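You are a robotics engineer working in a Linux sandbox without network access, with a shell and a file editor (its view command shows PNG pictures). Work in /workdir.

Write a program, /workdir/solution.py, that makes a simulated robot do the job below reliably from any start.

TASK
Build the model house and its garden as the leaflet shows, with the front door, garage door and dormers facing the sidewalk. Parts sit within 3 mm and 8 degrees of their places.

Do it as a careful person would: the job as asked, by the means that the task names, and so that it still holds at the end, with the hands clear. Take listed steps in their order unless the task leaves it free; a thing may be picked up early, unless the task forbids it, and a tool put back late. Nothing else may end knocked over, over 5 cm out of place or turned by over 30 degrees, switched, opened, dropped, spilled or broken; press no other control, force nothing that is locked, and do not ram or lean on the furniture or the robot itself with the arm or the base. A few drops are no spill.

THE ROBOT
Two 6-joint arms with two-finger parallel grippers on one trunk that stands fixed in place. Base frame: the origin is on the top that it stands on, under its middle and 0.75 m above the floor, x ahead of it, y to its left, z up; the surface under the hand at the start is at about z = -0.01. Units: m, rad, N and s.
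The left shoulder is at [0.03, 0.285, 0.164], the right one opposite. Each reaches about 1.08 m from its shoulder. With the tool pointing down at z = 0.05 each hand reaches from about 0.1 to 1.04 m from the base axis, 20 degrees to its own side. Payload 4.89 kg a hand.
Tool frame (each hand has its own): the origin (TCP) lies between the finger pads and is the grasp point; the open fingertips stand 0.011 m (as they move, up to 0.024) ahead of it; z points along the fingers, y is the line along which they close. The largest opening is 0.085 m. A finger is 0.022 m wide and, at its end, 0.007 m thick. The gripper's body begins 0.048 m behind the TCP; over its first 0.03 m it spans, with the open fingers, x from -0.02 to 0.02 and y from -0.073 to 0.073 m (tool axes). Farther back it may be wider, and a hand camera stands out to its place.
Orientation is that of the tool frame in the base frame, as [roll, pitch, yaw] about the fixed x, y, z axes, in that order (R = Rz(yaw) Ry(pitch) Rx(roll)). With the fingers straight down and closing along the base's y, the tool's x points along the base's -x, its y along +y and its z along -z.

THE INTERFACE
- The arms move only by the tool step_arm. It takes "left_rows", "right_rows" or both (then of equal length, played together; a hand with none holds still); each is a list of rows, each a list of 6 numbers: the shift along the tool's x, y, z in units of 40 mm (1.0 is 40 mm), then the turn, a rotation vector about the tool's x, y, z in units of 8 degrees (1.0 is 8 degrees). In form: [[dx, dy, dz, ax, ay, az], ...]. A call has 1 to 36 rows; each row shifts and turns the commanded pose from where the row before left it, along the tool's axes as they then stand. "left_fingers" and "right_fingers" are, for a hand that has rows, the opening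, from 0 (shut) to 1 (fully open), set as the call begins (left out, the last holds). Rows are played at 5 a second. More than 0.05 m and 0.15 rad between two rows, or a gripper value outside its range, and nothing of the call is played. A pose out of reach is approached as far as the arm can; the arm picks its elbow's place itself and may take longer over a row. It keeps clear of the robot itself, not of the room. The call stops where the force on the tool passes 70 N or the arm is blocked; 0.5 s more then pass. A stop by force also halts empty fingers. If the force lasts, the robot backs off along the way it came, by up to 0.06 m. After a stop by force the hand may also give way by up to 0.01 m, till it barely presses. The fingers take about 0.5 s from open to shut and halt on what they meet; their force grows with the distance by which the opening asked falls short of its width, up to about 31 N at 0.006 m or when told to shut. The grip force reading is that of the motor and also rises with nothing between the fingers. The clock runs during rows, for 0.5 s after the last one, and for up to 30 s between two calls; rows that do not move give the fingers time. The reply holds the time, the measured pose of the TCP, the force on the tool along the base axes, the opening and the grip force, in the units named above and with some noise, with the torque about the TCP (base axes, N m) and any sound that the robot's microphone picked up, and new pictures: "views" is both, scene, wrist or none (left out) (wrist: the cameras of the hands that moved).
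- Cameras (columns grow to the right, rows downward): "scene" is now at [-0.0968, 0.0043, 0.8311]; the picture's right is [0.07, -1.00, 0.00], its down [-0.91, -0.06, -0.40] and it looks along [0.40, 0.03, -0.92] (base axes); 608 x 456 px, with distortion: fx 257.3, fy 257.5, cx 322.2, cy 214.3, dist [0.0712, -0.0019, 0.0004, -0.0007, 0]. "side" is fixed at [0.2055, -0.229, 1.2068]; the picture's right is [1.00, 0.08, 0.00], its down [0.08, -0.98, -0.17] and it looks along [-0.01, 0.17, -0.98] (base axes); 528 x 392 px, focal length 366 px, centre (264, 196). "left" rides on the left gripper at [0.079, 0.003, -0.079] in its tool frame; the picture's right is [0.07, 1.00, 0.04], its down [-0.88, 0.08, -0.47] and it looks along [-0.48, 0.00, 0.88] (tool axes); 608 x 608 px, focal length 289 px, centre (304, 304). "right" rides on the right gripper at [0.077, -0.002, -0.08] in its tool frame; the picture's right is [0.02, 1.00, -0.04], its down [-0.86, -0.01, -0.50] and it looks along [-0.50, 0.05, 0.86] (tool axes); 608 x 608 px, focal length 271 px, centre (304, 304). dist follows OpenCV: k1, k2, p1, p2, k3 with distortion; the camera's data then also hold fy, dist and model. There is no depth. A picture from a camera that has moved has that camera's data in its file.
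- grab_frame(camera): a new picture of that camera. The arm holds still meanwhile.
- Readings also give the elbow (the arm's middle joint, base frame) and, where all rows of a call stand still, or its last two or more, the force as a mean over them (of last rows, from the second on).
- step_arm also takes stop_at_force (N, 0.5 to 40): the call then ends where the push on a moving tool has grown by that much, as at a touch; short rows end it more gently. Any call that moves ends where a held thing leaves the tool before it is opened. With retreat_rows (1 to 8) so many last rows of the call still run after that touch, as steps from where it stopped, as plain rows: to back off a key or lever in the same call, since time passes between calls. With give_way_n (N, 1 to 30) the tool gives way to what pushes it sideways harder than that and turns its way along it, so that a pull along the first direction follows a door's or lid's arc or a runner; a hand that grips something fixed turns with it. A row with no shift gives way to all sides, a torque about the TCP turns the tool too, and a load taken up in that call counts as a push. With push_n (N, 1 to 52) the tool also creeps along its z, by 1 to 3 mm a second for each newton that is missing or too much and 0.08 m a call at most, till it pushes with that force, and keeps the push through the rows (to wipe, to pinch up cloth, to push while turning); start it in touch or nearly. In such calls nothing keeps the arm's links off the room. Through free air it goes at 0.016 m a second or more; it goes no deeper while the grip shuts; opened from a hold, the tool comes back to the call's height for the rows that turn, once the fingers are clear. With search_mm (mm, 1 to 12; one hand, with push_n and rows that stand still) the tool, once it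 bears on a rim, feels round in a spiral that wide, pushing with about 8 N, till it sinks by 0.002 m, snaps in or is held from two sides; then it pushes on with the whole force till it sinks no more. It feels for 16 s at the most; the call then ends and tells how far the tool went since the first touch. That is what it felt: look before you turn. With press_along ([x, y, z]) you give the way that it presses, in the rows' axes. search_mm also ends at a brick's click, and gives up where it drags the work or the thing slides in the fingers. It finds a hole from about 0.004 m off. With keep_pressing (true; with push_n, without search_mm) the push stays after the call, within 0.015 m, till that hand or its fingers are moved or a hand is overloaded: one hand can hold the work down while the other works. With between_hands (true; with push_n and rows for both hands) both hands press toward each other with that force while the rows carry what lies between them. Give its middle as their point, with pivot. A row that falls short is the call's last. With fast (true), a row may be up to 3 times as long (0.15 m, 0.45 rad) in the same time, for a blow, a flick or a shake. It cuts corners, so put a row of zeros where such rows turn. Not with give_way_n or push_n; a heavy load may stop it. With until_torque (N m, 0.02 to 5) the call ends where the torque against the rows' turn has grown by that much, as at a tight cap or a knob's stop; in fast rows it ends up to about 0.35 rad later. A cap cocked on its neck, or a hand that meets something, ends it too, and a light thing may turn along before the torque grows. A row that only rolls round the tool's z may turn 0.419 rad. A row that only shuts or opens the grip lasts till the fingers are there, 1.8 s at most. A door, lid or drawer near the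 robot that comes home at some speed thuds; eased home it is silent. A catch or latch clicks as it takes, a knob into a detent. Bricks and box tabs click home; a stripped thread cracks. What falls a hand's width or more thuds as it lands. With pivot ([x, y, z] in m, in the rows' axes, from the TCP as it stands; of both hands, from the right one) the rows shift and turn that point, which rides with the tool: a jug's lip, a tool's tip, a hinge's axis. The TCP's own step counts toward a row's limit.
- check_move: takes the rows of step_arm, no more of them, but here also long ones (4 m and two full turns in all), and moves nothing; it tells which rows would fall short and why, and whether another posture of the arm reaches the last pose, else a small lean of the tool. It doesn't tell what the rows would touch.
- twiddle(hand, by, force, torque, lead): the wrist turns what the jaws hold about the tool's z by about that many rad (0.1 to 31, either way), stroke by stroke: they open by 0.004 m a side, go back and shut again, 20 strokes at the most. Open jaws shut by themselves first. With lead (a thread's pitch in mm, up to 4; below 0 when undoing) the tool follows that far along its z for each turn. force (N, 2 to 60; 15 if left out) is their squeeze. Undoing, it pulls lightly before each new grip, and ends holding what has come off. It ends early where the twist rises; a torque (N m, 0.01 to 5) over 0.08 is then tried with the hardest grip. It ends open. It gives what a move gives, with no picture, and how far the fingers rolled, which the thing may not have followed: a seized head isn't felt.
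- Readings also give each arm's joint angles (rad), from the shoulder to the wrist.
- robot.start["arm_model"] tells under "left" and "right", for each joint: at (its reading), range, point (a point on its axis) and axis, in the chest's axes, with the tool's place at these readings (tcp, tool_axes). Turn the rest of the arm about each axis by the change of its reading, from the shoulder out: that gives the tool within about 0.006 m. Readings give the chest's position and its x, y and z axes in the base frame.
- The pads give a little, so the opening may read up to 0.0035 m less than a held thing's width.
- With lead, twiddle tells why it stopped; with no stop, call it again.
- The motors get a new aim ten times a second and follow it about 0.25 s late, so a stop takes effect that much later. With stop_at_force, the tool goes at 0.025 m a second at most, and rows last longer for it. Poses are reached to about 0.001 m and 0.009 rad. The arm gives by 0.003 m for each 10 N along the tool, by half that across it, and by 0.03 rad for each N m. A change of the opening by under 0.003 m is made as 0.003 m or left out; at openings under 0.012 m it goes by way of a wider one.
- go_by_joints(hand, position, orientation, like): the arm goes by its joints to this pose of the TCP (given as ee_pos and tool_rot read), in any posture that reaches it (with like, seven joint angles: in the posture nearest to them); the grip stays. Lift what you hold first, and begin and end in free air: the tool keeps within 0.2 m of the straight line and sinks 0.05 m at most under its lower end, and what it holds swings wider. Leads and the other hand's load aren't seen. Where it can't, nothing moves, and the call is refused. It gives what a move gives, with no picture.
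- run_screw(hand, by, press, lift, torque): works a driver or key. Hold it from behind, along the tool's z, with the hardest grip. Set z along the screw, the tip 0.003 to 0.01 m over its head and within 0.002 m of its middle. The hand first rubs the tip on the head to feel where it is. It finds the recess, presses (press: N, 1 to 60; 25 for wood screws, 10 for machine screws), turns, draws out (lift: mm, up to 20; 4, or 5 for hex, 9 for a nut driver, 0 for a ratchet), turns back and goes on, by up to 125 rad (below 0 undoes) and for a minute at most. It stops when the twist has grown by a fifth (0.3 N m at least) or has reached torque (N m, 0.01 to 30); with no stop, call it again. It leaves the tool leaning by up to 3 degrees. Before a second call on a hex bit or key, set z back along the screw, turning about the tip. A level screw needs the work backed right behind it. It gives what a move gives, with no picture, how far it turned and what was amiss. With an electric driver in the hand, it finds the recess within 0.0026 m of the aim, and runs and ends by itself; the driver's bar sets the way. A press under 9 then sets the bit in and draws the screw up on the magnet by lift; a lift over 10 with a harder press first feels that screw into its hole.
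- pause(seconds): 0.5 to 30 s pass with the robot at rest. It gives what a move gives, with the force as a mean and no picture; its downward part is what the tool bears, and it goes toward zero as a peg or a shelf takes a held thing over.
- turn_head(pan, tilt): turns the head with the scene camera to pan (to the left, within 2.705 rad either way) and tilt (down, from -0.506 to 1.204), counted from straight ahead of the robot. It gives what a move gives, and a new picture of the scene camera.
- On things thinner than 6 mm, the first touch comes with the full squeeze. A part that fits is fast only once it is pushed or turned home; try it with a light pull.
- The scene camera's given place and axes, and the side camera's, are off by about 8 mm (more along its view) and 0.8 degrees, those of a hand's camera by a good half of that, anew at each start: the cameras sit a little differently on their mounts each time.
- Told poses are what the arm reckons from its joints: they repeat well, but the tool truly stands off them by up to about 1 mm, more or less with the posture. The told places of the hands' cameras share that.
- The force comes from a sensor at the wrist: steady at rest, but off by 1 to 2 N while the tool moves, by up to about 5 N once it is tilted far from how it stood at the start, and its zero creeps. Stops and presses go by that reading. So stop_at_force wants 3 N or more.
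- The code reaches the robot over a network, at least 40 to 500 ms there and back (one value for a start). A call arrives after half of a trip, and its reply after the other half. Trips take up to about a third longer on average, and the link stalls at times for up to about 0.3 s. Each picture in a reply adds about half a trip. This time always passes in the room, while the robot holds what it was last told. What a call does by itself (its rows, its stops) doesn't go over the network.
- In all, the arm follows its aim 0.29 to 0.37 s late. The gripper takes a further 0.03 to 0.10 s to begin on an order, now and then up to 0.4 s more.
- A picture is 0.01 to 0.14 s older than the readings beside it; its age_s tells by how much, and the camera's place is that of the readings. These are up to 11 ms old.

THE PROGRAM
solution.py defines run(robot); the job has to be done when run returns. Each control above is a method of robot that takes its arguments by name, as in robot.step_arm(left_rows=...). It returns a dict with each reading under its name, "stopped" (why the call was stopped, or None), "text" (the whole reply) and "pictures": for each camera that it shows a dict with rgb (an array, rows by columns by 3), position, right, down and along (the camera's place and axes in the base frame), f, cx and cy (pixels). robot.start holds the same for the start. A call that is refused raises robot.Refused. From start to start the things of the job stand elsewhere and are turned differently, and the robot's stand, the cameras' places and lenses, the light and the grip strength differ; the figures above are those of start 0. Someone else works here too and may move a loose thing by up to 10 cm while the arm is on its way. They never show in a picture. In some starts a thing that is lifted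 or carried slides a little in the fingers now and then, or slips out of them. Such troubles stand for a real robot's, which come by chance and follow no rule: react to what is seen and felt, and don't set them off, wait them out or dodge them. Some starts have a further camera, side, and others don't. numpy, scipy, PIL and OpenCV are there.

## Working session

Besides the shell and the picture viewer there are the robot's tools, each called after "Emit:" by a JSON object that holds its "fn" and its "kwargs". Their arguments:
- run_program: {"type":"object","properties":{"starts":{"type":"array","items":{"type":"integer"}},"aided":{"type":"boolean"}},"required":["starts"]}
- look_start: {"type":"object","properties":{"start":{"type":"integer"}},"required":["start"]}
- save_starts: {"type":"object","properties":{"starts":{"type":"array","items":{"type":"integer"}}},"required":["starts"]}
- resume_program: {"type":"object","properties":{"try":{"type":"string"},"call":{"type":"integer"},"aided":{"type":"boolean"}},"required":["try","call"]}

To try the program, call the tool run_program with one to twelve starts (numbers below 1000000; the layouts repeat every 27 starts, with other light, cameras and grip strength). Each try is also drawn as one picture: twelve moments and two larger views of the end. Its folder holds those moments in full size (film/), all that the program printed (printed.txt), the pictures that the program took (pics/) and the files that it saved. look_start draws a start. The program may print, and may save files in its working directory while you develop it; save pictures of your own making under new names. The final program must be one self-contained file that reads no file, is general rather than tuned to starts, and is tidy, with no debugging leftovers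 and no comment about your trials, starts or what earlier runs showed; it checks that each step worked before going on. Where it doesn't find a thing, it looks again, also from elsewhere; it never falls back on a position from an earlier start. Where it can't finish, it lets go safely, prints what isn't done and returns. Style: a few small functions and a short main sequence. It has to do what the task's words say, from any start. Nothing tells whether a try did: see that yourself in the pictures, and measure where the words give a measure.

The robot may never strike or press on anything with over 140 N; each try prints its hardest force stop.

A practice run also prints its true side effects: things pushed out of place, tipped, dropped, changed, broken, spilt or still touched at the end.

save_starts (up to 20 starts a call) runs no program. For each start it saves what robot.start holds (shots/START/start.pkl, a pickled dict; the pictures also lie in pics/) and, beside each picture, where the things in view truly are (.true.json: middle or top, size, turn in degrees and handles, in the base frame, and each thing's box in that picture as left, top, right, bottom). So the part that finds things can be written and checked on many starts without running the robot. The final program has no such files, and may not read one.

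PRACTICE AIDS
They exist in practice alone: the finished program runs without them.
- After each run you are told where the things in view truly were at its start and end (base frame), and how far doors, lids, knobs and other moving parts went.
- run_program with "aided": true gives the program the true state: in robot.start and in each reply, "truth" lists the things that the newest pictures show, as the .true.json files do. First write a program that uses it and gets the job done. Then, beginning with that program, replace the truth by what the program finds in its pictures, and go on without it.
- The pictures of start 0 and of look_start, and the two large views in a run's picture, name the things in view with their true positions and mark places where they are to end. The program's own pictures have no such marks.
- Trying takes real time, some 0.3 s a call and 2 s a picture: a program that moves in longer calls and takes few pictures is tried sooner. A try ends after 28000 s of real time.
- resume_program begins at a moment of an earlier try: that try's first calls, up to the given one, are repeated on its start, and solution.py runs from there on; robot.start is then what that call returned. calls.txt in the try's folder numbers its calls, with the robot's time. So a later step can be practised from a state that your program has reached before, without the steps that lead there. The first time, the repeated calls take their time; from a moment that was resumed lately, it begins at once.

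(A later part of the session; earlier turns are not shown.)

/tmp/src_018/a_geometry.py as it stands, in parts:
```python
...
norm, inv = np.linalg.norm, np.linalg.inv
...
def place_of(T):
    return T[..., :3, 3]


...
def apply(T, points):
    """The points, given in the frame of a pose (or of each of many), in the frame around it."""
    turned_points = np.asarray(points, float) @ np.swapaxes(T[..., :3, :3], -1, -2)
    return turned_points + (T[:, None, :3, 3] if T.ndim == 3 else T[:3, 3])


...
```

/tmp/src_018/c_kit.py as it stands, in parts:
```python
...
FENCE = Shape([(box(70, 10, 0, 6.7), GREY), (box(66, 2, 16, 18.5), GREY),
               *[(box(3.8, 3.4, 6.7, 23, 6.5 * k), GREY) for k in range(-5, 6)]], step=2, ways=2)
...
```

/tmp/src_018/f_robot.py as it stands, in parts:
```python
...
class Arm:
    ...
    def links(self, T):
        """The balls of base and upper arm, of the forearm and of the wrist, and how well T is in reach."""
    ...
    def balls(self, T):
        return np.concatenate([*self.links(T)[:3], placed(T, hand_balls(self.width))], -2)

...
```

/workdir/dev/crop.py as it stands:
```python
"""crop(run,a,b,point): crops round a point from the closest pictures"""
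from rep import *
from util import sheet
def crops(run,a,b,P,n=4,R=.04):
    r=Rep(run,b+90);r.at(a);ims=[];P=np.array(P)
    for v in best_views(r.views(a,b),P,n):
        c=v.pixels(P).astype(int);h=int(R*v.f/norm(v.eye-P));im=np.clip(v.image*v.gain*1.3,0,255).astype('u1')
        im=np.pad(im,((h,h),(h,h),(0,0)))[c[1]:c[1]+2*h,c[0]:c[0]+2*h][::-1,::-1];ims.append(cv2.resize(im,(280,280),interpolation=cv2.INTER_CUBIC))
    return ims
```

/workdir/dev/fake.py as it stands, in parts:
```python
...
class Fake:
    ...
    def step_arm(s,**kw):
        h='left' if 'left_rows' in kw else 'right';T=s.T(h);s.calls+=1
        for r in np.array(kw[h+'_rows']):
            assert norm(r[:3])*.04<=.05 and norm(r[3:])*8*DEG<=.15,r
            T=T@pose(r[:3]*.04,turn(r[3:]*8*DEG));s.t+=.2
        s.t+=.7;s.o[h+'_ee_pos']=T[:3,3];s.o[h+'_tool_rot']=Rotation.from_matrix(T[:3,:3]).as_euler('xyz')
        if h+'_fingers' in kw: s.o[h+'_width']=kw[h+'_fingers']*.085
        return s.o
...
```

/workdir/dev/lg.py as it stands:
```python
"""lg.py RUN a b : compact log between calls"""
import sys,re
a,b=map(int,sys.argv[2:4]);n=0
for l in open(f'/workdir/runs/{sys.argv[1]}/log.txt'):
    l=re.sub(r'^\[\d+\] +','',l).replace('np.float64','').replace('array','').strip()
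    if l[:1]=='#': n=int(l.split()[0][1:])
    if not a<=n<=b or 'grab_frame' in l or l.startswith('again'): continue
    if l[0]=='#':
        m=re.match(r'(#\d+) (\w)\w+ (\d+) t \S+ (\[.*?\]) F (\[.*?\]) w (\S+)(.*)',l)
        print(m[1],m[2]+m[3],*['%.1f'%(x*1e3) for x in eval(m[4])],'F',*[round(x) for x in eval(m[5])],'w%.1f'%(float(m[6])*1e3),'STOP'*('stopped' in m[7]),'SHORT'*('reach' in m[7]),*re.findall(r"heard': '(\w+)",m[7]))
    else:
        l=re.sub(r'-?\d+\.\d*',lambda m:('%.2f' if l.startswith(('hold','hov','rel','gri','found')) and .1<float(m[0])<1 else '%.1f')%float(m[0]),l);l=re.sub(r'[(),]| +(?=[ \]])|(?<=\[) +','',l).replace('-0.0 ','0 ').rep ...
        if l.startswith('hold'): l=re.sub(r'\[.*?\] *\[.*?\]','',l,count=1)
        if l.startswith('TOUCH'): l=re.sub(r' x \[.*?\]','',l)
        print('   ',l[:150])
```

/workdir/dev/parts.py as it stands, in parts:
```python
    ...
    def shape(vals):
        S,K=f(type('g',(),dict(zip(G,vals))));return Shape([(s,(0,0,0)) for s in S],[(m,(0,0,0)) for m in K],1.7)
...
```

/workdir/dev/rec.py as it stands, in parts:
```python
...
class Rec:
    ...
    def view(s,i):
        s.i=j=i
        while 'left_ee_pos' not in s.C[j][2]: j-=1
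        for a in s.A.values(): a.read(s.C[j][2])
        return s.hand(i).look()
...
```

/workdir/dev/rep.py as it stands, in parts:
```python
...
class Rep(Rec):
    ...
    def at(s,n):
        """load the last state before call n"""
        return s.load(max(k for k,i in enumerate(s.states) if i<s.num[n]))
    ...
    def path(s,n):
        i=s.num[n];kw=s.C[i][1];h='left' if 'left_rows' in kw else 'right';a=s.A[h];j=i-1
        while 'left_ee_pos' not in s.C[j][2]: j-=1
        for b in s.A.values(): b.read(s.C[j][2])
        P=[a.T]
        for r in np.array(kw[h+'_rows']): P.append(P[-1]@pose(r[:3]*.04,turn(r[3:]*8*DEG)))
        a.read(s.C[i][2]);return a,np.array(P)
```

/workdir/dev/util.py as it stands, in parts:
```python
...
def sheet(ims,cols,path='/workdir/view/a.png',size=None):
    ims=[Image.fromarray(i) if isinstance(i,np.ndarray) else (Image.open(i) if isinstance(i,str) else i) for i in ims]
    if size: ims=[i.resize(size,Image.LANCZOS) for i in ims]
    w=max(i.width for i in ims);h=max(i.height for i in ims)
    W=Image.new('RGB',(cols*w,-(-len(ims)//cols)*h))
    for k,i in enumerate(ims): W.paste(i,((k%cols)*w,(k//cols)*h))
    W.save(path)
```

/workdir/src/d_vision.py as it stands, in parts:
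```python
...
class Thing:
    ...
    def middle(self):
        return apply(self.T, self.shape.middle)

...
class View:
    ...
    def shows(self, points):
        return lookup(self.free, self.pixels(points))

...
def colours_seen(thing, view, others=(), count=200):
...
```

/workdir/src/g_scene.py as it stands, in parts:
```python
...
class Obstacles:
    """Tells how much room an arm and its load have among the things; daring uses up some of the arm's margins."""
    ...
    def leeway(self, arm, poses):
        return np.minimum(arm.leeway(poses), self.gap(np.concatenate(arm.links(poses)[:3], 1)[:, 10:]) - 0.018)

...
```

Emit:
{"fn": "run_program", "kwargs": {"starts": [216,218,220,221,222,224,226,227,228]}}

```text
start 216: the program ran to its end; ended at 1267 s after 467 calls; force stops 0; side effects: none; picture: runs/020_start216/film.png
truly, at the start (base frame, m): brick ground floor middle [0.048, 0.241, 0.015], turned 140.0 degrees; upper floor middle [0.522, 0.295, 0.01], turned 49.0 degrees; main roof middle [0.247, 0.305, 0.009], turned 90.0 degrees; dormer middle [0.465, -0.126, 0.007], turned -26.0 degrees; dormer middle [0.222, -0.229, 0.007], turned -176.0 degrees; chimney middle [0.16, -0.129, 0.01], turned 148.0 degrees; brick garage middle [0.522, 0.446, 0.012], turned 66.0 degrees; garage roof middle [0.253, 0.517, 0.004], turned -107.0 degrees; porch deck middle [0.221, -0.288, -0.003], turned -108.0 degrees; porch roof middle [0.257, -0.441, 0.001], turned 174.0 degrees; porch column middle [0.35, -0.48, 0.012], turned -49.0 degrees; porch column middle [0.383, -0.402, 0.012], turned 7.0 degrees; round model tree middle [0.361, -0.2, 0.024], turned -34.0 degrees; round model tree middle [0.562, -0.245, 0.024], turned -120.0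 degrees; model cypress middle [0.299, -0.182, 0.036], turned 148.0 degrees; model hedge middle [0.585, -0.332, 0.002], turned 39.0 degrees
truly, at the end (base frame, m): brick ground floor middle [0.348, 0.043, 0.034], turned -88.0 degrees; upper floor middle [0.348, 0.043, 0.072], turned -88.0 degrees; main roof middle [0.348, 0.043, 0.104], turned -89.0 degrees; dormer middle [0.332, 0.079, 0.107], turned -88.0 degrees; dormer middle [0.334, 0.007, 0.107], turned -88.0 degrees; chimney middle [0.357, -0.022, 0.124], turned -179.0 degrees; brick garage middle [0.345, -0.069, 0.031], turned -89.0 degrees; garage roof middle [0.346, -0.069, 0.059], turned -88.0 degrees; porch deck middle [0.301, 0.058, 0.012], turned -89.0 degrees; porch roof middle [0.301, 0.058, 0.057], turned -88.0 degrees; porch column middle [0.302, 0.038, 0.031], turned 1.0 degrees; porch column middle [0.301, 0.078, 0.031], turned 1.0 degrees; round model tree middle [0.279, 0.14, 0.031], turned -36.0 degrees; round model tree middle [0.264, -0.126, 0.031], turned -165.0 degrees; model cypress middle [0.373, 0.157, 0.042], turned -123.0 degrees; model hedge middle [0.242, 0.002, 0.015], turned 91.0 degrees
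Setback: a part is no longer where it was

start 218: the program ran to its end; ended at 1371 s after 464 calls; force stops 0; side effects: none; picture: runs/020_start218/film.png
truly, at the start (base frame, m): brick ground floor middle [0.291, 0.33, 0.016], turned -77.0 degrees; upper floor middle [0.123, 0.19, 0.012], turned 154.0 degrees; main roof middle [0.546, 0.45, 0.011], turned -175.0 degrees; dormer middle [0.325, -0.282, 0.009], turned 67.0 degrees; dormer middle [0.334, -0.173, 0.009], turned 58.0 degrees; chimney middle [0.401, -0.38, 0.012], turned -144.0 degrees; brick garage middle [0.411, 0.419, 0.013], turned -95.0 degrees; garage roof middle [0.325, -0.367, 0.007], turned 29.0 degrees; porch deck middle [0.654, -0.219, 0.0], turned 28.0 degrees; porch roof middle [0.455, 0.35, 0.004], turned 179.0 degrees; porch column middle [0.311, -0.205, 0.013], turned -39.0 degrees; porch column middle [0.579, -0.26, 0.013], turned 23.0 degrees; round model tree middle [0.422, -0.321, 0.024], turned -173.0 degrees; round model tree middle [0.641, -0.284, 0.024], turned 45.0 degrees; model cypress middle [0.47, 0.004, 0.034], turned -72.0 degrees; model hedge middle [0.154, -0.316, 0.004], turned 141.0 degrees
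truly, at the end (base frame, m): brick ground floor middle [0.354, 0.053, 0.033], turned -84.0 degrees; upper floor middle [0.354, 0.053, 0.066], turned 96.0 degrees; main roof middle [0.354, 0.053, 0.095], turned -84.0 degrees; dormer middle [0.344, 0.021, 0.097], turned -84.0 degrees; dormer middle [0.337, 0.084, 0.097], turned 95.0 degrees; chimney middle [0.365, -0.003, 0.112], turned -84.0 degrees; brick garage middle [0.36, -0.046, 0.03], turned -84.0 degrees; garage roof middle [0.36, -0.046, 0.055], turned 96.0 degrees; porch deck middle [0.313, 0.062, 0.013], turned -84.0 degrees; porch roof middle [0.313, 0.062, 0.053], turned 96.0 degrees; porch column middle [0.311, 0.08, 0.03], turned -84.0 degrees; porch column middle [0.315, 0.044, 0.03], turned 6.0 degrees; round model tree middle [0.288, 0.133, 0.03], turned -148.0 degrees; round model tree middle [0.293, -0.101, 0.03], turned 81.0 degrees; model cypress middle [0.369, 0.154, 0.04], turned -131.0 degrees; model hedge middle [0.265, 0.009, 0.016], turned -84.0 degrees

start 220: the program ran to its end; ended at 1221 s after 456 calls; force stops 0; side effects: none; picture: runs/020_start220/film.png
truly, at the start (base frame, m): brick ground floor middle [0.266, 0.403, 0.022], turned 84.0 degrees; upper floor middle [0.527, 0.362, 0.019], turned 165.0 degrees; main roof middle [0.087, 0.274, 0.018], turned 14.0 degrees; dormer middle [0.223, -0.264, 0.016], turned 130.0 degrees; dormer middle [0.301, -0.186, 0.016], turned 19.0 degrees; chimney middle [0.319, -0.257, 0.018], turned -76.0 degrees; brick garage middle [0.318, -0.32, 0.02], turned -162.0 degrees; garage roof middle [0.056, -0.202, 0.013], turned 103.0 degrees; porch deck middle [0.118, -0.128, 0.006], turned -149.0 degrees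; porch roof middle [0.16, -0.282, 0.01], turned -25.0 degrees; porch column middle [0.173, -0.055, 0.02], turned 67.0 degrees; porch column middle [0.593, -0.298, 0.02], turned -33.0 degrees; round model tree middle [0.385, 0.425, 0.031], turned -140.0 degrees; round model tree middle [0.461, -0.249, 0.031], turned -137.0 degrees; model cypress middle [0.467, -0.33, 0.042], turned -141.0 degrees; model hedge middle [0.581, 0.533, 0.01], turned 121.0 degrees
truly, at the end (base frame, m): brick ground floor middle [0.346, 0.098, 0.04], turned -96.0 degrees; upper floor middle [0.346, 0.098, 0.075], turned 85.0 degrees; main roof middle [0.346, 0.098, 0.106], turned -95.0 degrees; dormer middle [0.329, 0.066, 0.108], turned -96.0 degrees; dormer middle [0.336, 0.133, 0.108], turned -96.0 degrees; chimney middle [0.346, 0.037, 0.124], turned -6.0 degrees; brick garage middle [0.332, -0.006, 0.037], turned -96.0 degrees; garage roof middle [0.332, -0.006, 0.064], turned -95.0 degrees; porch deck middle [0.305, 0.116, 0.02], turned -96.0 degrees; porch roof middle [0.305, 0.116, 0.062], turned -95.0 degrees; porch column middle [0.306, 0.134, 0.037], turned 84.0 degrees; porch column middle [0.303, 0.097, 0.037], turned -5.0 degrees; round model tree middle [0.294, 0.194, 0.037], turned 169.0 degrees; round model tree middle [0.25, -0.049, 0.037], turned -98.0 degrees; model cypress middle [0.382, 0.199, 0.048], turned -38.0 degrees; model hedge middle [0.244, 0.071, 0.023], turned 85.0 degrees

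start 221: the program ran to its end; ended at 1324 s after 462 calls; force stops 0; side effects: none; picture: runs/020_start221/film.png
truly, at the start (base frame, m): brick ground floor middle [0.51, 0.233, 0.021], turned -93.0 degrees; upper floor middle [0.361, 0.161, 0.017], turned -90.0 degrees; main roof middle [0.103, 0.242, 0.016], turned -50.0 degrees; dormer middle [0.118, -0.239, 0.014], turned 145.0 degrees; dormer middle [0.309, -0.307, 0.014], turned -78.0 degrees; chimney middle [0.353, -0.37, 0.017], turned 172.0 degrees; brick garage middle [0.545, -0.564, 0.018], turned 17.0 degrees; garage roof middle [0.401, 0.299, 0.011], turned 22.0 degrees; porch deck middle [0.559, -0.39, 0.005], turned 61.0 degrees; porch roof middle [0.484, 0.389, 0.008], turned -169.0 degrees; porch column middle [0.388, -0.334, 0.018], turned -67.0 degrees; porch column middle [0.268, -0.339, 0.018], turned -16.0 degrees; round model tree middle [0.464, -0.214, 0.03], turned 17.0 degrees; round model tree middle [0.592, -0.499, 0.03], turned 20.0 degrees; model hedge middle [0.167, -0.164, 0.009], turned -51.0 degrees; picket fence middle [0.235, -0.391, 0.01], turned 125.0 degrees
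truly, at the end (base frame, m): brick ground floor middle [0.352, -0.089, 0.039], turned -91.0 degrees; upper floor middle [0.351, -0.088, 0.075], turned -91.0 degrees; main roof middle [0.351, -0.088, 0.106], turned -91.0 degrees; dormer middle [0.336, -0.122, 0.108], turned -92.0 degrees; dormer middle [0.338, -0.054, 0.108], turned 89.0 degrees; chimney middle [0.356, -0.15, 0.125], turned 178.0 degrees; brick garage middle [0.344, -0.195, 0.036], turned -91.0 degrees; garage roof middle [0.344, -0.195, 0.063], turned 89.0 degrees; porch deck middle [0.308, -0.073, 0.019], turned 89.0 degrees; porch roof middle [0.309, -0.072, 0.061], turned 89.0 degrees; porch column middle [0.308, -0.092, 0.036], turned -91.0 degrees; porch column middle [0.309, -0.054, 0.036], turned 89.0 degrees; round model tree middle [0.291, 0.006, 0.036], turned 18.0 degrees; round model tree middle [0.265, -0.244, 0.036], turned 61.0 degrees; model cypress middle [0.381, 0.018, 0.047], turned -6.0 degrees; model hedge middle [0.25, -0.123, 0.022], turned -91.0 degrees
Setback: a part is no longer where it was

start 222: the program ran to its end; ended at 3134 s after 1046 calls; force stops 0; side effects: none; picture: runs/020_start222/film.png
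truly, at the start (base frame, m): brick ground floor middle [0.237, 0.396, 0.013], turned 107.0 degrees; upper floor middle [0.287, 0.23, 0.009], turned 174.0 degrees; main roof middle [0.484, 0.318, 0.008], turned 166.0 degrees; dormer middle [0.312, -0.266, 0.006], turned -76.0 degrees; dormer middle [0.362, -0.289, 0.006], turned -162.0 degrees; chimney middle [0.511, -0.363, 0.008], turned -72.0 degrees; brick garage middle [0.28, -0.332, 0.01], turned 144.0 degrees; garage roof middle [0.15, -0.158, 0.003], turned -76.0 degrees; porch deck middle [0.493, -0.079, -0.003], turned -118.0 degrees; porch roof middle [0.445, 0.502, 0.001], turned -103.0 degrees; porch column middle [0.071, -0.2, 0.01], turned 101.0 degrees; porch column middle [0.356, -0.209, 0.01], turned -126.0 degrees; round model tree middle [0.296, -0.219, 0.021], turned -117.0 degrees; round model tree middle [0.324, 0.499, 0.021], turned -50.0 degrees; model cypress middle [0.397, -0.494, 0.031], turned 159.0 degrees; model hedge middle [0.368, -0.413, 0.001], turned -169.0 degrees
truly, at the end (base frame, m): brick ground floor middle [0.359, 0.037, 0.029], turned -94.0 degrees; upper floor middle [0.359, 0.037, 0.063], turned 86.0 degrees; main roof middle [0.363, 0.203, 0.015], turned 114.0 degrees; dormer middle [0.312, -0.266, 0.006], turned -76.0 degrees; dormer middle [0.362, -0.289, 0.006], turned -162.0 degrees; chimney middle [0.511, -0.363, 0.008], turned -72.0 degrees; brick garage middle [0.346, -0.061, 0.027], turned -94.0 degrees; garage roof middle [0.346, -0.061, 0.052], turned -94.0 degrees; porch deck middle [0.319, 0.054, 0.01], turned -94.0 degrees; porch roof middle [0.32, 0.054, 0.05], turned 86.0 degrees; porch column middle [0.318, 0.036, 0.027], turned 175.0 degrees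; porch column middle [0.321, 0.071, 0.027], turned 176.0 degrees; round model tree middle [0.296, -0.219, 0.021], turned -117.0 degrees; round model tree middle [0.324, 0.499, 0.021], turned -50.0 degrees; model cypress middle [0.397, -0.494, 0.031], turned 159.0 degrees; model hedge middle [0.368, -0.413, 0.001], turned -169.0 degrees
Setback: a part slipped out of the fingers
Setback: the main roof wasn't found
Setback: the main roof wasn't found
Setback: the main roof wasn't found
Setback: the main roof wasn't found
Setback: the main roof wasn't found
Setback: a part can't be gripped where it lies
Setback: a part can't be gripped where it lies
Setback: a part can't be gripped where it lies
Setback: a part can't be gripped where it lies
Setback: a part can't be gripped where it lies
Setback: a part can't be gripped where it lies
Not in place: main roof, chimney, left dormer, right dormer, hedge, fence, cypress, left round tree, right round tree

start 224: the program ran to its end; ended at 1495 s after 563 calls; force stops 0; side effects: none; picture: runs/020_start224/film.png
truly, at the start (base frame, m): brick ground floor middle [0.209, 0.359, 0.02], turned -100.0 degrees; upper floor middle [0.642, 0.317, 0.016], turned -129.0 degrees; main roof middle [0.324, 0.347, 0.015], turned 97.0 degrees; dormer middle [0.314, -0.173, 0.013], turned -9.0 degrees; dormer middle [0.5, 0.053, 0.013], turned 101.0 degrees; chimney middle [0.264, -0.168, 0.015], turned 122.0 degrees; brick garage middle [0.501, 0.294, 0.017], turned -171.0 degrees; garage roof middle [0.399, 0.466, 0.01], turned 80.0 degrees; porch deck middle [0.275, -0.45, 0.003], turned 60.0 degrees; porch roof middle [0.18, -0.179, 0.007], turned -52.0 degrees; porch column middle [0.356, -0.227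, 0.017], turned -167.0 degrees; porch column middle [0.492, -0.102, 0.017], turned 67.0 degrees; round model tree middle [0.34, -0.379, 0.029], turned 22.0 degrees; round model tree middle [0.521, -0.326, 0.029], turned -124.0 degrees; model cypress middle [0.573, -0.352, 0.04], turned -14.0 degrees; model hedge middle [0.454, -0.477, 0.007], turned -80.0 degrees
truly, at the end (base frame, m): brick ground floor middle [0.383, 0.066, 0.038], turned -100.0 degrees; upper floor middle [0.383, 0.066, 0.075], turned 81.0 degrees; main roof middle [0.383, 0.067, 0.107], turned -99.0 degrees; dormer middle [0.363, 0.035, 0.109], turned 80.0 degrees; dormer middle [0.374, 0.103, 0.109], turned -100.0 degrees; chimney middle [0.378, 0.003, 0.125], turned 171.0 degrees; brick garage middle [0.36, -0.041, 0.035], turned -99.0 degrees; garage roof middle [0.36, -0.041, 0.063], turned 81.0 degrees; porch deck middle [0.342, 0.088, 0.017], turned 81.0 degrees; porch roof middle [0.342, 0.088, 0.061], turned -99.0 degrees; porch column middle [0.338, 0.069, 0.035], turned 171.0 degrees; porch column middle [0.345, 0.107, 0.035], turned 81.0 degrees; round model tree middle [0.273, -0.08, 0.035], turned -83.0 degrees; round model tree middle [0.335, 0.169, 0.035], turned -34.0 degrees; model cypress middle [0.428, 0.169, 0.046], turned 98.0 degrees; model hedge middle [0.275, 0.045, 0.02], turned 80.0 degrees
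Setback: a part slipped out of the fingers
Setback: a part slipped out of the fingers
Setback: a part is no longer where it was

start 226: the program ran to its end; ended at 935 s after 291 calls; force stops 0; side effects: none; picture: runs/020_start226/film.png
truly, at the start (base frame, m): brick ground floor middle [0.132, 0.217, 0.016], turned 36.0 degrees; upper floor middle [0.423, 0.238, 0.012], turned 115.0 degrees; main roof middle [0.372, 0.486, 0.011], turned -163.0 degrees; dormer middle [0.326, -0.234, 0.009], turned -129.0 degrees; dormer middle [0.261, -0.391, 0.009], turned -64.0 degrees; chimney middle [0.402, -0.242, 0.012], turned 114.0 degrees; brick garage middle [0.244, 0.302, 0.013], turned 37.0 degrees; garage roof middle [0.672, 0.279, 0.006], turned -133.0 degrees; porch deck middle [0.207, -0.343, 0.0], turned -117.0 degrees; porch roof middle [0.293, -0.3, 0.003], turned -90.0 degrees; porch column middle [0.187, -0.246, 0.013], turned -158.0 degrees; porch column middle [0.598, -0.449, 0.013], turned -123.0 degrees; round model tree middle [0.124, -0.221, 0.025], turned 26.0 degrees; round model tree middle [0.369, -0.316, 0.025], turned 88.0 degrees; model cypress middle [0.467, -0.128, 0.036], turned 143.0 degrees; model hedge middle [0.194, -0.097, 0.004], turned 112.0 degrees
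truly, at the end (base frame, m): brick ground floor middle [0.372, -0.013, 0.034], turned -89.0 degrees; upper floor middle [0.423, 0.238, 0.012], turned 115.0 degrees; main roof middle [0.372, 0.486, 0.011], turned -163.0 degrees; dormer middle [0.326, -0.234, 0.009], turned -129.0 degrees; dormer middle [0.261, -0.391, 0.009], turned -64.0 degrees; chimney middle [0.402, -0.242, 0.012], turned 114.0 degrees; brick garage middle [0.368, -0.12, 0.031], turned -90.0 degrees; garage roof middle [0.72, 0.335, 0.006], turned -134.0 degrees; porch deck middle [0.329, 0.001, 0.014], turned -89.0 degrees; porch roof middle [0.293, -0.3, 0.003], turned -90.0 degrees; porch column middle [0.187, -0.246, 0.013], turned -158.0 degrees; porch column middle [0.598, -0.449, 0.013], turned -123.0 degrees; round model tree middle [0.124, -0.221, 0.025], turned 26.0 degrees; round model tree middle [0.369, -0.316, 0.025], turned 88.0 degrees; model cypress middle [0.467, -0.128, 0.036], turned 143.0 degrees; model hedge middle [0.194, -0.097, 0.004], turned 112.0 degrees
Setback: a part is no longer where it was
Setback: a part can't be gripped where it lies
Setback: a part can't be gripped where it lies
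Setback: a part can't be gripped where it lies
Setback: a part can't be gripped where it lies
Setback: a part can't be gripped where it lies
Setback: a part can't be gripped where it lies
Setback: a part can't be gripped where it lies
Setback: a part can't be gripped where it lies
Setback: a part can't be gripped where it lies
Setback: a part can't be gripped where it lies
Setback: a part can't be gripped where it lies
Not in place: garage roof, left column, right column, porch roof, upper floor, main roof, chimney, left dormer, right dormer, hedge, fence, cypress, left round tree, right round tree

start 227: the program ran to its end; ended at 1389 s after 559 calls; force stops 0; side effects: none; picture: runs/020_start227/film.png
truly, at the start (base frame, m): brick ground floor middle [0.474, 0.299, 0.023], turned -90.0 degrees; upper floor middle [0.269, 0.24, 0.019], turned 28.0 degrees; main roof middle [0.58, 0.321, 0.018], turned -87.0 degrees; dormer middle [0.384, -0.441, 0.016], turned 120.0 degrees; dormer middle [0.343, -0.329, 0.016], turned -108.0 degrees; chimney middle [0.074, -0.144, 0.018], turned 53.0 degrees; brick garage middle [0.328, 0.475, 0.02], turned -171.0 degrees; garage roof middle [0.197, -0.417, 0.013], turned -45.0 degrees; porch deck middle [0.103, -0.26, 0.006], turned 121.0 degrees; porch roof middle [0.443, -0.509, 0.01], turned -26.0 degrees; porch column middle [0.527, 0.106, 0.02], turned 33.0 degrees; porch column middle [0.474, -0.047, 0.02], turned 32.0 degrees; round model tree middle [0.392, -0.344, 0.031], turned -63.0 degrees; round model tree middle [0.302, -0.236, 0.031], turned -122.0 degrees; model cypress middle [0.13, -0.156, 0.042], turned 30.0 degrees; model hedge middle [0.26, 0.346, 0.01], turned -58.0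 degrees
truly, at the end (base frame, m): brick ground floor middle [0.375, 0.008, 0.04], turned -92.0 degrees; upper floor middle [0.375, 0.008, 0.076], turned -92.0 degrees; main roof middle [0.375, 0.008, 0.107], turned -92.0 degrees; dormer middle [0.36, -0.025, 0.109], turned 87.0 degrees; dormer middle [0.362, 0.042, 0.109], turned -91.0 degrees; chimney middle [0.379, -0.053, 0.125], turned 88.0 degrees; brick garage middle [0.366, -0.098, 0.037], turned -92.0 degrees; garage roof middle [0.366, -0.098, 0.064], turned 88.0 degrees; porch deck middle [0.332, 0.025, 0.02], turned 88.0 degrees; porch roof middle [0.333, 0.024, 0.062], turned 88.0 degrees; porch column middle [0.332, 0.006, 0.037], turned 88.0 degrees; porch column middle [0.333, 0.043, 0.037], turned -3.0 degrees; round model tree middle [0.392, -0.344, 0.031], turned -63.0 degrees; round model tree middle [0.302, -0.236, 0.031], turned -122.0 degrees; model cypress middle [0.13, -0.156, 0.042], turned 30.0 degrees; model hedge middle [0.273, -0.025, 0.023], turned -92.0 degrees
Setback: a part slipped out of the fingers
Setback: a part slipped out of the fingers
Setback: a part can't be gripped where it lies
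Setback: a part can't be gripped where it lies
Setback: a part can't be gripped where it lies
Setback: a part can't be gripped where it lies
Setback: a part can't be gripped where it lies
Setback: a part can't be gripped where it lies
Setback: a part can't be gripped where it lies
Setback: a part can't be gripped where it lies
Setback: a part can't be gripped where it lies
Setback: a part can't be gripped where it lies
Setback: a part can't be gripped where it lies
Not in place: fence, cypress, left round tree, right round tree

start 228: the program ran to its end; ended at 1197 s after 434 calls; force stops 0; side effects: none; picture: runs/020_start228/film.png
truly, at the start (base frame, m): brick ground floor middle [0.394, 0.281, 0.016], turned 83.0 degrees; upper floor middle [0.598, 0.302, 0.012], turned 155.0 degrees; main roof middle [0.306, 0.377, 0.011], turned 51.0 degrees; dormer middle [0.296, -0.147, 0.009], turned -49.0 degrees; dormer middle [0.346, -0.283, 0.009], turned -108.0 degrees; chimney middle [0.45, -0.094, 0.012], turned -160.0 degrees; brick garage middle [0.43, 0.423, 0.013], turned -174.0 degrees; garage roof middle [0.038, -0.262, 0.006], turned -3.0 degrees; porch deck middle [0.168, 0.116, 0.0], turned 169.0 degrees; porch roof middle [0.464, 0.528, 0.004], turned 22.0 degrees; porch column middle [0.141, -0.114, 0.013], turned -61.0 degrees; porch column middle [0.262, -0.183, 0.013], turned -131.0 degrees; round model tree middle [0.164, 0.023, 0.024], turned -166.0 degrees; round model tree middle [0.521, -0.322, 0.024], turned -62.0 degrees; model cypress middle [0.293, -0.416, 0.035], turned -75.0 degrees; model hedge middle [0.32, -0.228, 0.004], turned 89.0 degrees
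truly, at the end (base frame, m): brick ground floor middle [0.383, 0.055, 0.033], turned -99.0 degrees; upper floor middle [0.383, 0.055, 0.067], turned 81.0 degrees; main roof middle [0.383, 0.055, 0.096], turned -99.0 degrees; dormer middle [0.374, 0.089, 0.098], turned -99.0 degrees; dormer middle [0.364, 0.026, 0.098], turned 82.0 degrees; chimney middle [0.379, -0.004, 0.113], turned -99.0 degrees; brick garage middle [0.363, -0.043, 0.03], turned -99.0 degrees; garage roof middle [0.362, -0.044, 0.055], turned 81.0 degrees; porch deck middle [0.345, 0.076, 0.013], turned -99.0 degrees; porch roof middle [0.345, 0.075, 0.053], turned -99.0 degrees; porch column middle [0.342, 0.058, 0.03], turned -9.0 degrees; porch column middle [0.347, 0.093, 0.03], turned 171.0 degrees; round model tree middle [0.338, 0.151, 0.03], turned 134.0 degrees; round model tree middle [0.282, -0.079, 0.03], turned -17.0 degrees; model cypress middle [0.424, 0.151, 0.04], turned -143.0 degrees; model hedge middle [0.283, 0.036, 0.016], turned 81.0 degrees
```

```bash
cd /workdir/dev; python3 sm.py 020 | cut -c1-900
```

```text
020_start216 |pdec hov0.05 <#112 !a part is no longer where it was> aga:DECK0.01 <#127 STRUCK DECK> <found DECK 0.86 up1.> |gflo 4.9 7.2 0.0 |rrtre
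020_start218 |uflo s(4,0d) |rdor 23.1 4.4 |hed s(0,3d) 3.0 3.6 3.7 0.1 |rrtre
020_start220 |groo s(3,2d) |rrtre
020_start221 |gar hov0.15 <#157 !a part is no longer where it was> aga:GARAG0.10 <#165 STRUCK GARAGE> <found GARAGE 0.87 up1.> |lcol 7.7 0.0 |rrtre
020_start222 |gflo s(8,0d) |gar aga:GROUN0.37 |mroo #278:'thud', 'stopp <#278 !a part slipped out of the fingers> |mroo <#386 !the main roof wasn't found> <closer MAIN_ROOF 0.01> |mroo <#517 !the main roof wasn't found> |mroo <#630 !the main roof wasn't found> <closer MAIN_ROOF 0.00> |mroo <#748 !the main roof wasn't found> <closer MAIN_ROOF 0.14> <closer MAIN_ROOF 0.33> <closer MAIN_ROOF 0.29> |mroo <#866 !the main roof wasn't found> <closer MAIN_ROOF 0.07> <closer MAIN_ROOF 0.59> <found MAIN_ROOF 0.59 up-0.08> |mroo <#997 !a part can't be gripped where it lie> |mroo <#1005 !a part can't be gripped where it lie> |mroo <#1013 !a part can't be gripped where it lie> |mroo <#1023 !a part can't be gripped where it lie> |mroo <#1035 !a part can't be gripped where it lie> |mroo <#1043 !a part can't be gripped where it lie>
020_start224 <closer COLUMN 0.70> |pdec #116:'thud, thud'} |groo <#186 !a part slipped out of the fingers> <found GARAGE_ROOF 0.77 up1.> |rcol 8.3 0.2 |proo s(2,1d) |chi 4.6 -0.0 |rdor #366:'thud', 'stopp <#366 !a part slipped out of the fingers> <found DORMER 0.66 up0.> |rdor <#382 SHIFT DORMER 15 0 0 right 2.6860788026021742> <#406 STRUCK DORMER> <found DORMER 0.63 up1.> |rdor 2.5 |rrtre hov0.08 <#495 !a part is no longer where it was> aga:ROUND0.00 <#507 STRUCK ROUND_TREE> <found ROUND_TREE 0.80 up-1.> |rrtre <#507 SHIFT ROUND_TREE 90 0 0 left 6.2804227996985> aga:ROUND0.19 <#534 STRUCK ROUND_TREE> <found ROUND_TREE 0.82 up-0.01> |rrtre
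020_start226 |groo hov0.08 <#164 !a part is no longer where it was> aga:GARAG0.10 <#175 STRUCK GARAGE_ROOF> <found GARAGE_ROOF 0.71 up1.> |groo <#175 !a part can't be gripped where it lie> |groo <#185 !a part can't be gripped where it lie> |groo <#197 !a part can't be gripped where it lie> |groo <#209 !a part can't be gripped where it lie> |groo <#219 !a part can't be gripped where it lie> |groo <#231 !a part can't be gripped where it lie> |groo <#246 !a part can't be gripped where it lie> |groo <#258 !a part can't be gripped where it lie> |groo <#268 !a part can't be gripped where it lie> |groo <#278 !a part can't be gripped where it lie> |groo <#288 !a part can't be gripped where it lie>
020_start227 <closer FENCE 0.61> <closer DORMER 0.60> <closer GARAGE_ROOF 0.64> |gflo <#160 !a part slipped out of the fingers> <found GROUND_FLOOR 0.91 up1.> |ldor 23.3 3.5 |hed 2.6 1.8 2.3 2.5 -0.9 |fen #422:'thud', 'stopp <#422 !a part slipped out of the fingers> <found FENCE 0.78 up-0.19> |fen <#432 !a part can't be gripped where it lie> |fen <#442 !a part can't be gripped where it lie> |fen <#450 !a part can't be gripped where it lie> |fen <#462 !a part can't be gripped where it lie> |fen <#476 !a part can't be gripped where it lie> |fen <#494 !a part can't be gripped where it lie> |fen <#512 !a part can't be gripped where it lie> |fen <#524 !a part can't be gripped where it lie> |fen <#534 !a part can't be gripped where it lie> |fen <#546 !a part can't be gripped where it lie> |fen <#556 !a part can't be gripped where it lie>
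020_start228 |groo s(2,2d) |proo s(2,-3d) s(1,3d) |cyp s(3,-1d) |rrtre
```

```bash
cd /workdir/dev; for s in 222 224 227; do grep -B4 "slipped out" ../runs/020_start$s/log.txt | grep -v grab_frame | cut -c1-130; done
```

```text
[88] gripped 0.8160343932558054 [-0.4815 -0.3398  0.2992] 54.699999999999996 54.699999999999996
[88]   #277 left 4 t 813.1 [0.4842, 0.3176, 0.0335] F [0.1, -0.3, -1.6] w 0.0547  
[89]   #278 left 36 t 817.7 [0.4707, 0.2352, 0.1337] F [-0.4, -0.3, -0.6] w 0.0515 stopped in row 16 (left hand): the held thing l
[89] SETBACK a part slipped out of the fingers
[122] gripped 0.8606572759888704 [0.1766 0.7974 0.0176] 61.199999999999996 61.1
[123]   #185 left 4 t 516.3 [0.3996, 0.4666, 0.0469] F [0.2, 0.2, -0.6] w 0.0612  
[123]   #186 left 25 t 518.2 [0.3998, 0.4673, 0.1257] F [0.2, 0.0, 0.0] w 0.0572 stopped in row 5 (left hand): the held thing left
[123] SETBACK a part slipped out of the fingers
--
[166] gripped 0.662477114957394 [ 0.0544 -0.4582 -0.0418] 22.3 22.4
[167]   #365 right 4 t 984.9 [0.3124, -0.1857, 0.0533] F [-1.0, -0.2, -1.9] w 0.0223  
[167]   #366 right 26 t 988.6 [0.3359, -0.1154, 0.2131] F [-0.4, 0.1, -1.3] w 0.018 stopped in row 12 (right hand): the held thing
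[167] SETBACK a part slipped out of the fingers
[154] gripped 0.9189590590448503 [ 0.137  -0.0143 -0.0919] 53.400000000000006 53.6
[154]   #159 left 4 t 420.5 [0.4742, 0.2992, 0.0577] F [-0.6, 0.4, -2.1] w 0.0534  
[155]   #160 left 15 t 423.1 [0.449, 0.1436, 0.091] F [0.5, 0.3, 0.4] w 0.0503 stopped in row 9 (left hand): the held thing left t
[155] SETBACK a part slipped out of the fingers
--
[234] gripped 0.5476944747193034 [-0.0718 -0.3587 -0.0026] 2.7 3.4
[234]   #421 right 4 t 1087.1 [0.6384, -0.3126, 0.0474] F [-0.8, -0.3, 0.6] w 0.0027  
[235]   #422 right 32 t 1090.7 [0.4926, -0.1786, 0.1873] F [0.6, -0.8, 1.7] w 0.0 stopped in row 12 (right hand): the held thing l
[235] SETBACK a part slipped out of the fingers
```

```bash
cd /workdir/dev; grep -h "found \(MAIN_ROOF\|FENCE\)" ../runs/020_start22[27]/log.txt | cut -c1-140; grep -h "found ROUND" ../runs/020_start224/log.txt | cut -c1-140; python3 lg.py 020_start224 110 118; python3 - <<'E'
from crop import *
import re
l=[l for l in open('../runs/020_start227/log.txt') if 'found FENCE' in l][-1];P=[float(x)/1e3 for x in l.split('[')[2].split(']')[0].split()]
sheet(crops('020_start222',279,300,(.363,.203,.015),4,.11)+crops('020_start227',423,432,P,4,.09)+crops('020_start226',165,175,(.72,.335,.006),4,.16),4)
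E
```

```text
[51] found MAIN_ROOF 0.7633028907507612 457.6919747786198 [484.1898 316.9124   7.9271] [0. 0. 1.]
[51] found FENCE 0.6164362877015006 inf [ 548.5402 -308.8803    1.8992] [0. 0. 1.]
[605] found MAIN_ROOF 0.5915143444765488 0.1810890348213121 [ 22.283  337.5774  62.4784] [ 0.9848 -0.1536 -0.0814]
[43] found MAIN_ROOF 0.7377101226182604 300.60344390437103 [579.8932 321.0012  17.7122] [0. 0. 1.]
[145] found FENCE 0.6051808321340975 inf [ 638.5139 -312.7558   11.2619] [0. 0. 1.]
[253] found FENCE 0.7755420836108589 inf [ 521.5105 -176.8432    3.7677] [ 0.      0.9801 -0.1984]
[46] found ROUND_TREE 0.9017417313081638 inf [ 340.3806 -378.7498   29.0252] [0. 0. 1.]
[46] found ROUND_TREE 0.8985799319800961 inf [ 521.9264 -325.7709   29.0252] [0. 0. 1.]
[231] found ROUND_TREE 0.800630041111769 inf [ 401.0171 -443.3839   29.0252] [-0.  0. -1.]
[243] found ROUND_TREE 0.8218624415183804 inf [407.6948 350.7984  14.8831] [-0.9977  0.066  -0.0165]
#111 r10 419.3 -240.3 167.0 F -3 -1 0 w85.1  
    closer COLUMN False 0.7 [-0.1 0 0.0] [0 0 -0.9]
    found COLUMN 0.70 inf [355.9 -226.6 16.7] [0 0 1.0]
    ===== porch deck
#113 r36 39.1 -877.9 359.5 F 2 0 -1 w85.1  
#114 r14 -304.5 -730.6 358.0 F 1 0 -1 w85.1  
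#115 l36 435.5 127.0 426.0 F 0 0 0 w42.8  
#116 l25 280.0 -448.2 52.0 F 0 1 0 w42.8   thud
    hover 0.87 [-0.2 -0.3 0.0]
#118 l12 275.1 -449.6 28.6 F 0 -1 0 w42.5  
```

View /workdir/view/a.png

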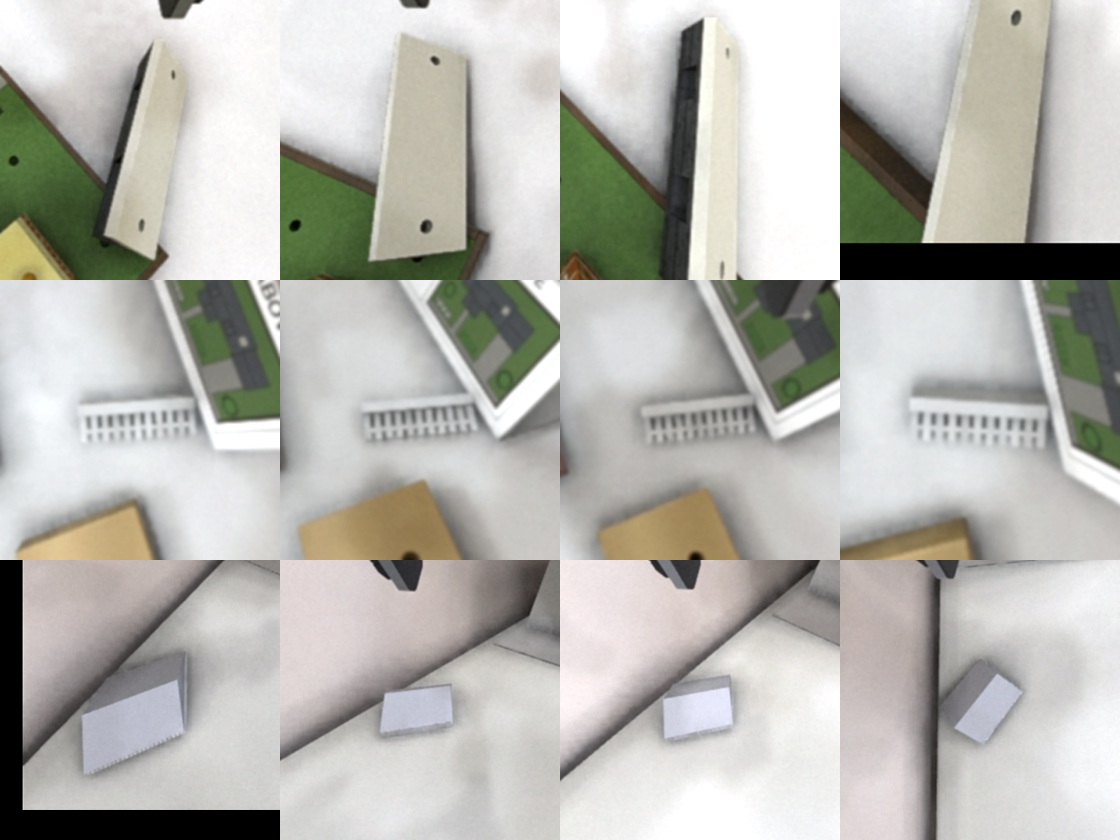

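```bash
cd /workdir/dev
python3 - <<'E'
from rep import *
r=Rep('020_start224',200);r.at(116);sc=r.scene
a,P=r.path(116)
tree=min(sc.loose,key=lambda t:norm(t.middle[:2]-(.34,-.379)));K=KDTree(apply(tree.T,tree.shape.points));O=Obstacles(sc)
for k,T in enumerate(P):
    B=a.balls(T);d=K.query(B[:,:3])[0]-B[:,3]
    if k>14: print(k,place_of(T).round(3),T[:3,2].round(2),'tree gap %.0f'%(d.min()*1e3),d.argmin(),'leeway %.0f'%(a.leeway(T[None])[0]*1e3))
for n in (115,116): o=r.C[r.num[n]][2];print(o['time'],o['left_joint angles'],o['left_elbow'])
print(r.C[r.num[116]][2]['text'][:300]);print(a.links(P[-1])[1][3])
ims=[]
for n in [k for k in range(60,135) if r.C[r.num[k]][0]=='grab_frame']:
    v=r.view(r.num[n])
    if v.shows(tree.top) and norm(v.eye-tree.top)<.4: print(n,round(colours_seen(tree,v).mean(),2),end='; ')
E
```

```text
15 [ 0.289 -0.29   0.176] [ 0.01  0.09 -1.  ] tree gap 115 48 leeway 69
16 [ 0.287 -0.299  0.168] [ 0.02  0.09 -1.  ] tree gap 105 48 leeway 68
17 [ 0.287 -0.306  0.163] [ 0.02  0.09 -1.  ] tree gap 96 48 leeway 68
18 [ 0.287 -0.328  0.145] [ 0.02  0.07 -1.  ] tree gap 72 48 leeway 69
19 [ 0.286 -0.358  0.122] [ 0.01  0.06 -1.  ] tree gap 45 54 leeway 69
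20 [ 0.285 -0.388  0.099] [ 0.01  0.04 -1.  ] tree gap 25 60 leeway 51
21 [ 0.283 -0.419  0.076] [ 0.    0.02 -1.  ] tree gap 33 60 leeway 33
22 [ 0.281 -0.441  0.058] [ 0.  0. -1.] tree gap 54 69 leeway 18
23 [ 0.28  -0.449  0.053] [-0. -0. -1.] tree gap 59 99 leeway 13
24 [ 0.28  -0.449  0.053] [-0. -0. -1.] tree gap 59 99 leeway 13
25 [ 0.28  -0.449  0.053] [-0. -0. -1.] tree gap 59 99 leeway 13
327.8 [0.304, 0.007, 0.0, 1.333, 1.183, 1.435, -0.913] [0.0611, 0.412, 0.5891]
333.6 [1.171, 1.187, 0.0, 0.461, 1.649, 1.569, -0.92] [0.207, 0.0541, 0.3241]
time: 333.6
left_ee_pos: [0.28, -0.4482, 0.052]
left_tool_rot: [-3.142, 0.003, 1.049]
left_force: [0.2, 0.6, 0.3]
left_mean force: [0.32, 0.12, 0.36]
left_wrist_torque: [-0.08, 0.05, 0.0]
left_width: 0.0428
left_grip_force: 0.1
left_joint angles: [1.171, 1.187, 0.0, 0.461, 1.649, 1.569, -0.92]
left_
[0.207 0.054 0.323 0.042]
76 0.87; 78 0.76; 81 0.87; 104 0.91; 108 0.89; 110 0.91; 112 0.81; 117 0.05; 120 0.08; 
```

```bash
cd /workdir/dev; python3 - <<'E'
from crop import *
P=(.37,-.41,.01)
sheet(crops('020_start224',100,112,P,2,.14)+crops('020_start224',117,121,P,2,.14)+crops('020_start224',495,507,P,4,.14),4)
r=Rep('020_start224',200);t=r.C[r.num[116]][2]['text'];print(t[t.find('heard')-100:][:400])
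E
grep -h "heard" ../runs/0[12]*/log.txt | grep -v "left the tool" | cut -c1-140 | head
```

```text
[102]   #116 left 25 t 333.6 [0.28, -0.4482, 0.052] F [0.2, 0.6, 0.3] w 0.0428  {'heard': 'thud, thud'}Traceback (most recent call last):
  File "<stdin>", line 3, in <module>
  File "/workdir/dev/crop.py", line 5, in crops
    r=Rep(run,b+90);r.at(a);ims=[];P=np.array(P)
                    ~~~~^^^
  File "/workdir/dev/rep.py", line 26, in at
    return s.load(max(k for k,i in enumerate(s.states) if i<s.num[n]))
                  ~~~^^^^^^^^^^^^^^^^^^^^^^^^^^^^^^^^^^^^^^^^^^^^^^^^
ValueError: max() iterable argument is empty
```

View /workdir/view/a.png

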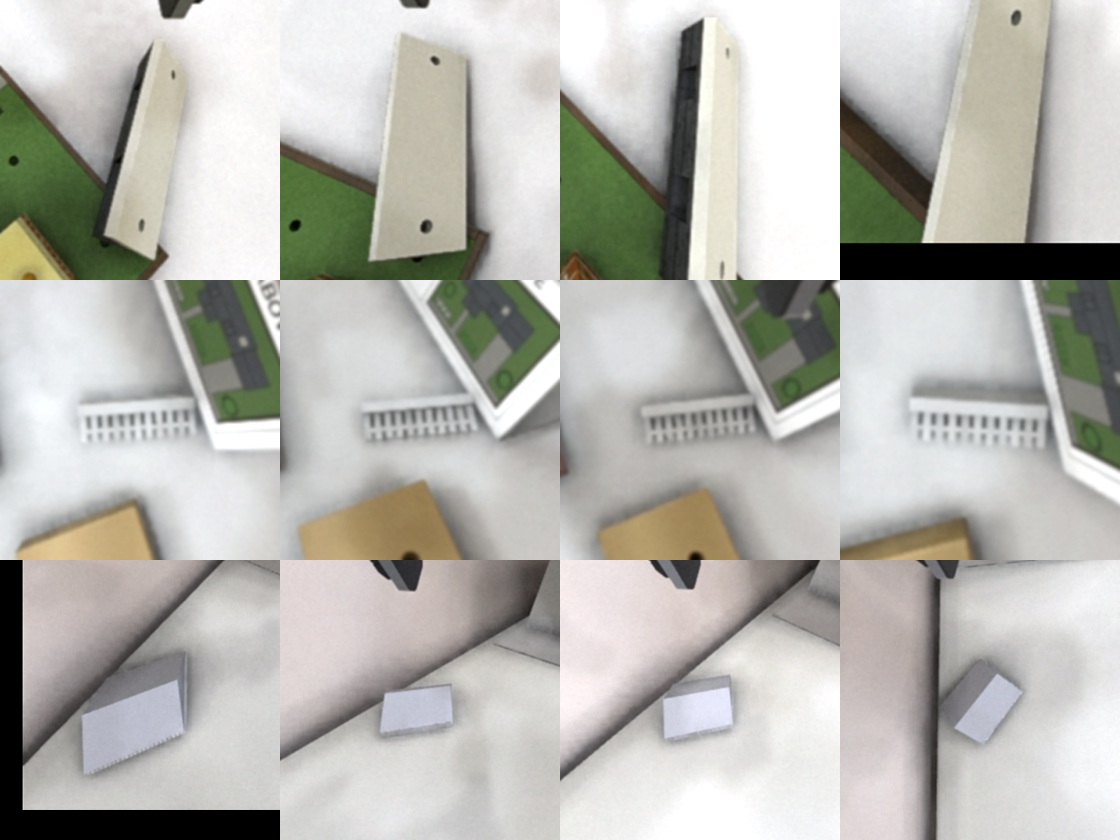

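```bash
cd /workdir/dev; sed -i 's/return s.load(max(k for k,i in enumerate(s.states) if i<s.num\[n\]))/return s.load(max([0]+[k for k,i in enumerate(s.states) if i<s.num[n]]))/' rep.py; sed -n 114,117p ../runs/020_start224/calls.txt | cut -c1-100; python3 - <<'E'
from rep import *
r=Rep('020_start224',200);rows=r.C[r.num[116]][1]['left_rows']
open('../solution.py','w').write('''
ROWS=%r
def run(robot):
    for a,b in ((0,17),(17,18),(18,19),(19,20),(20,21),(21,22),(22,25)):
        o=robot.step_arm(left_rows=ROWS[a:b],views='both')
        print(b,o['left_ee_pos'],o.get('heard'),[(t['centre'],t['tilt']) for t in o['truth'] if 'round m' in t['name'] and t['centre'][0]<.5])
'''%rows)
E
```

```text
114 317.5 s step_arm
115 327.8 s step_arm
116 333.6 s step_arm
117 333.8 s grab_frame
```

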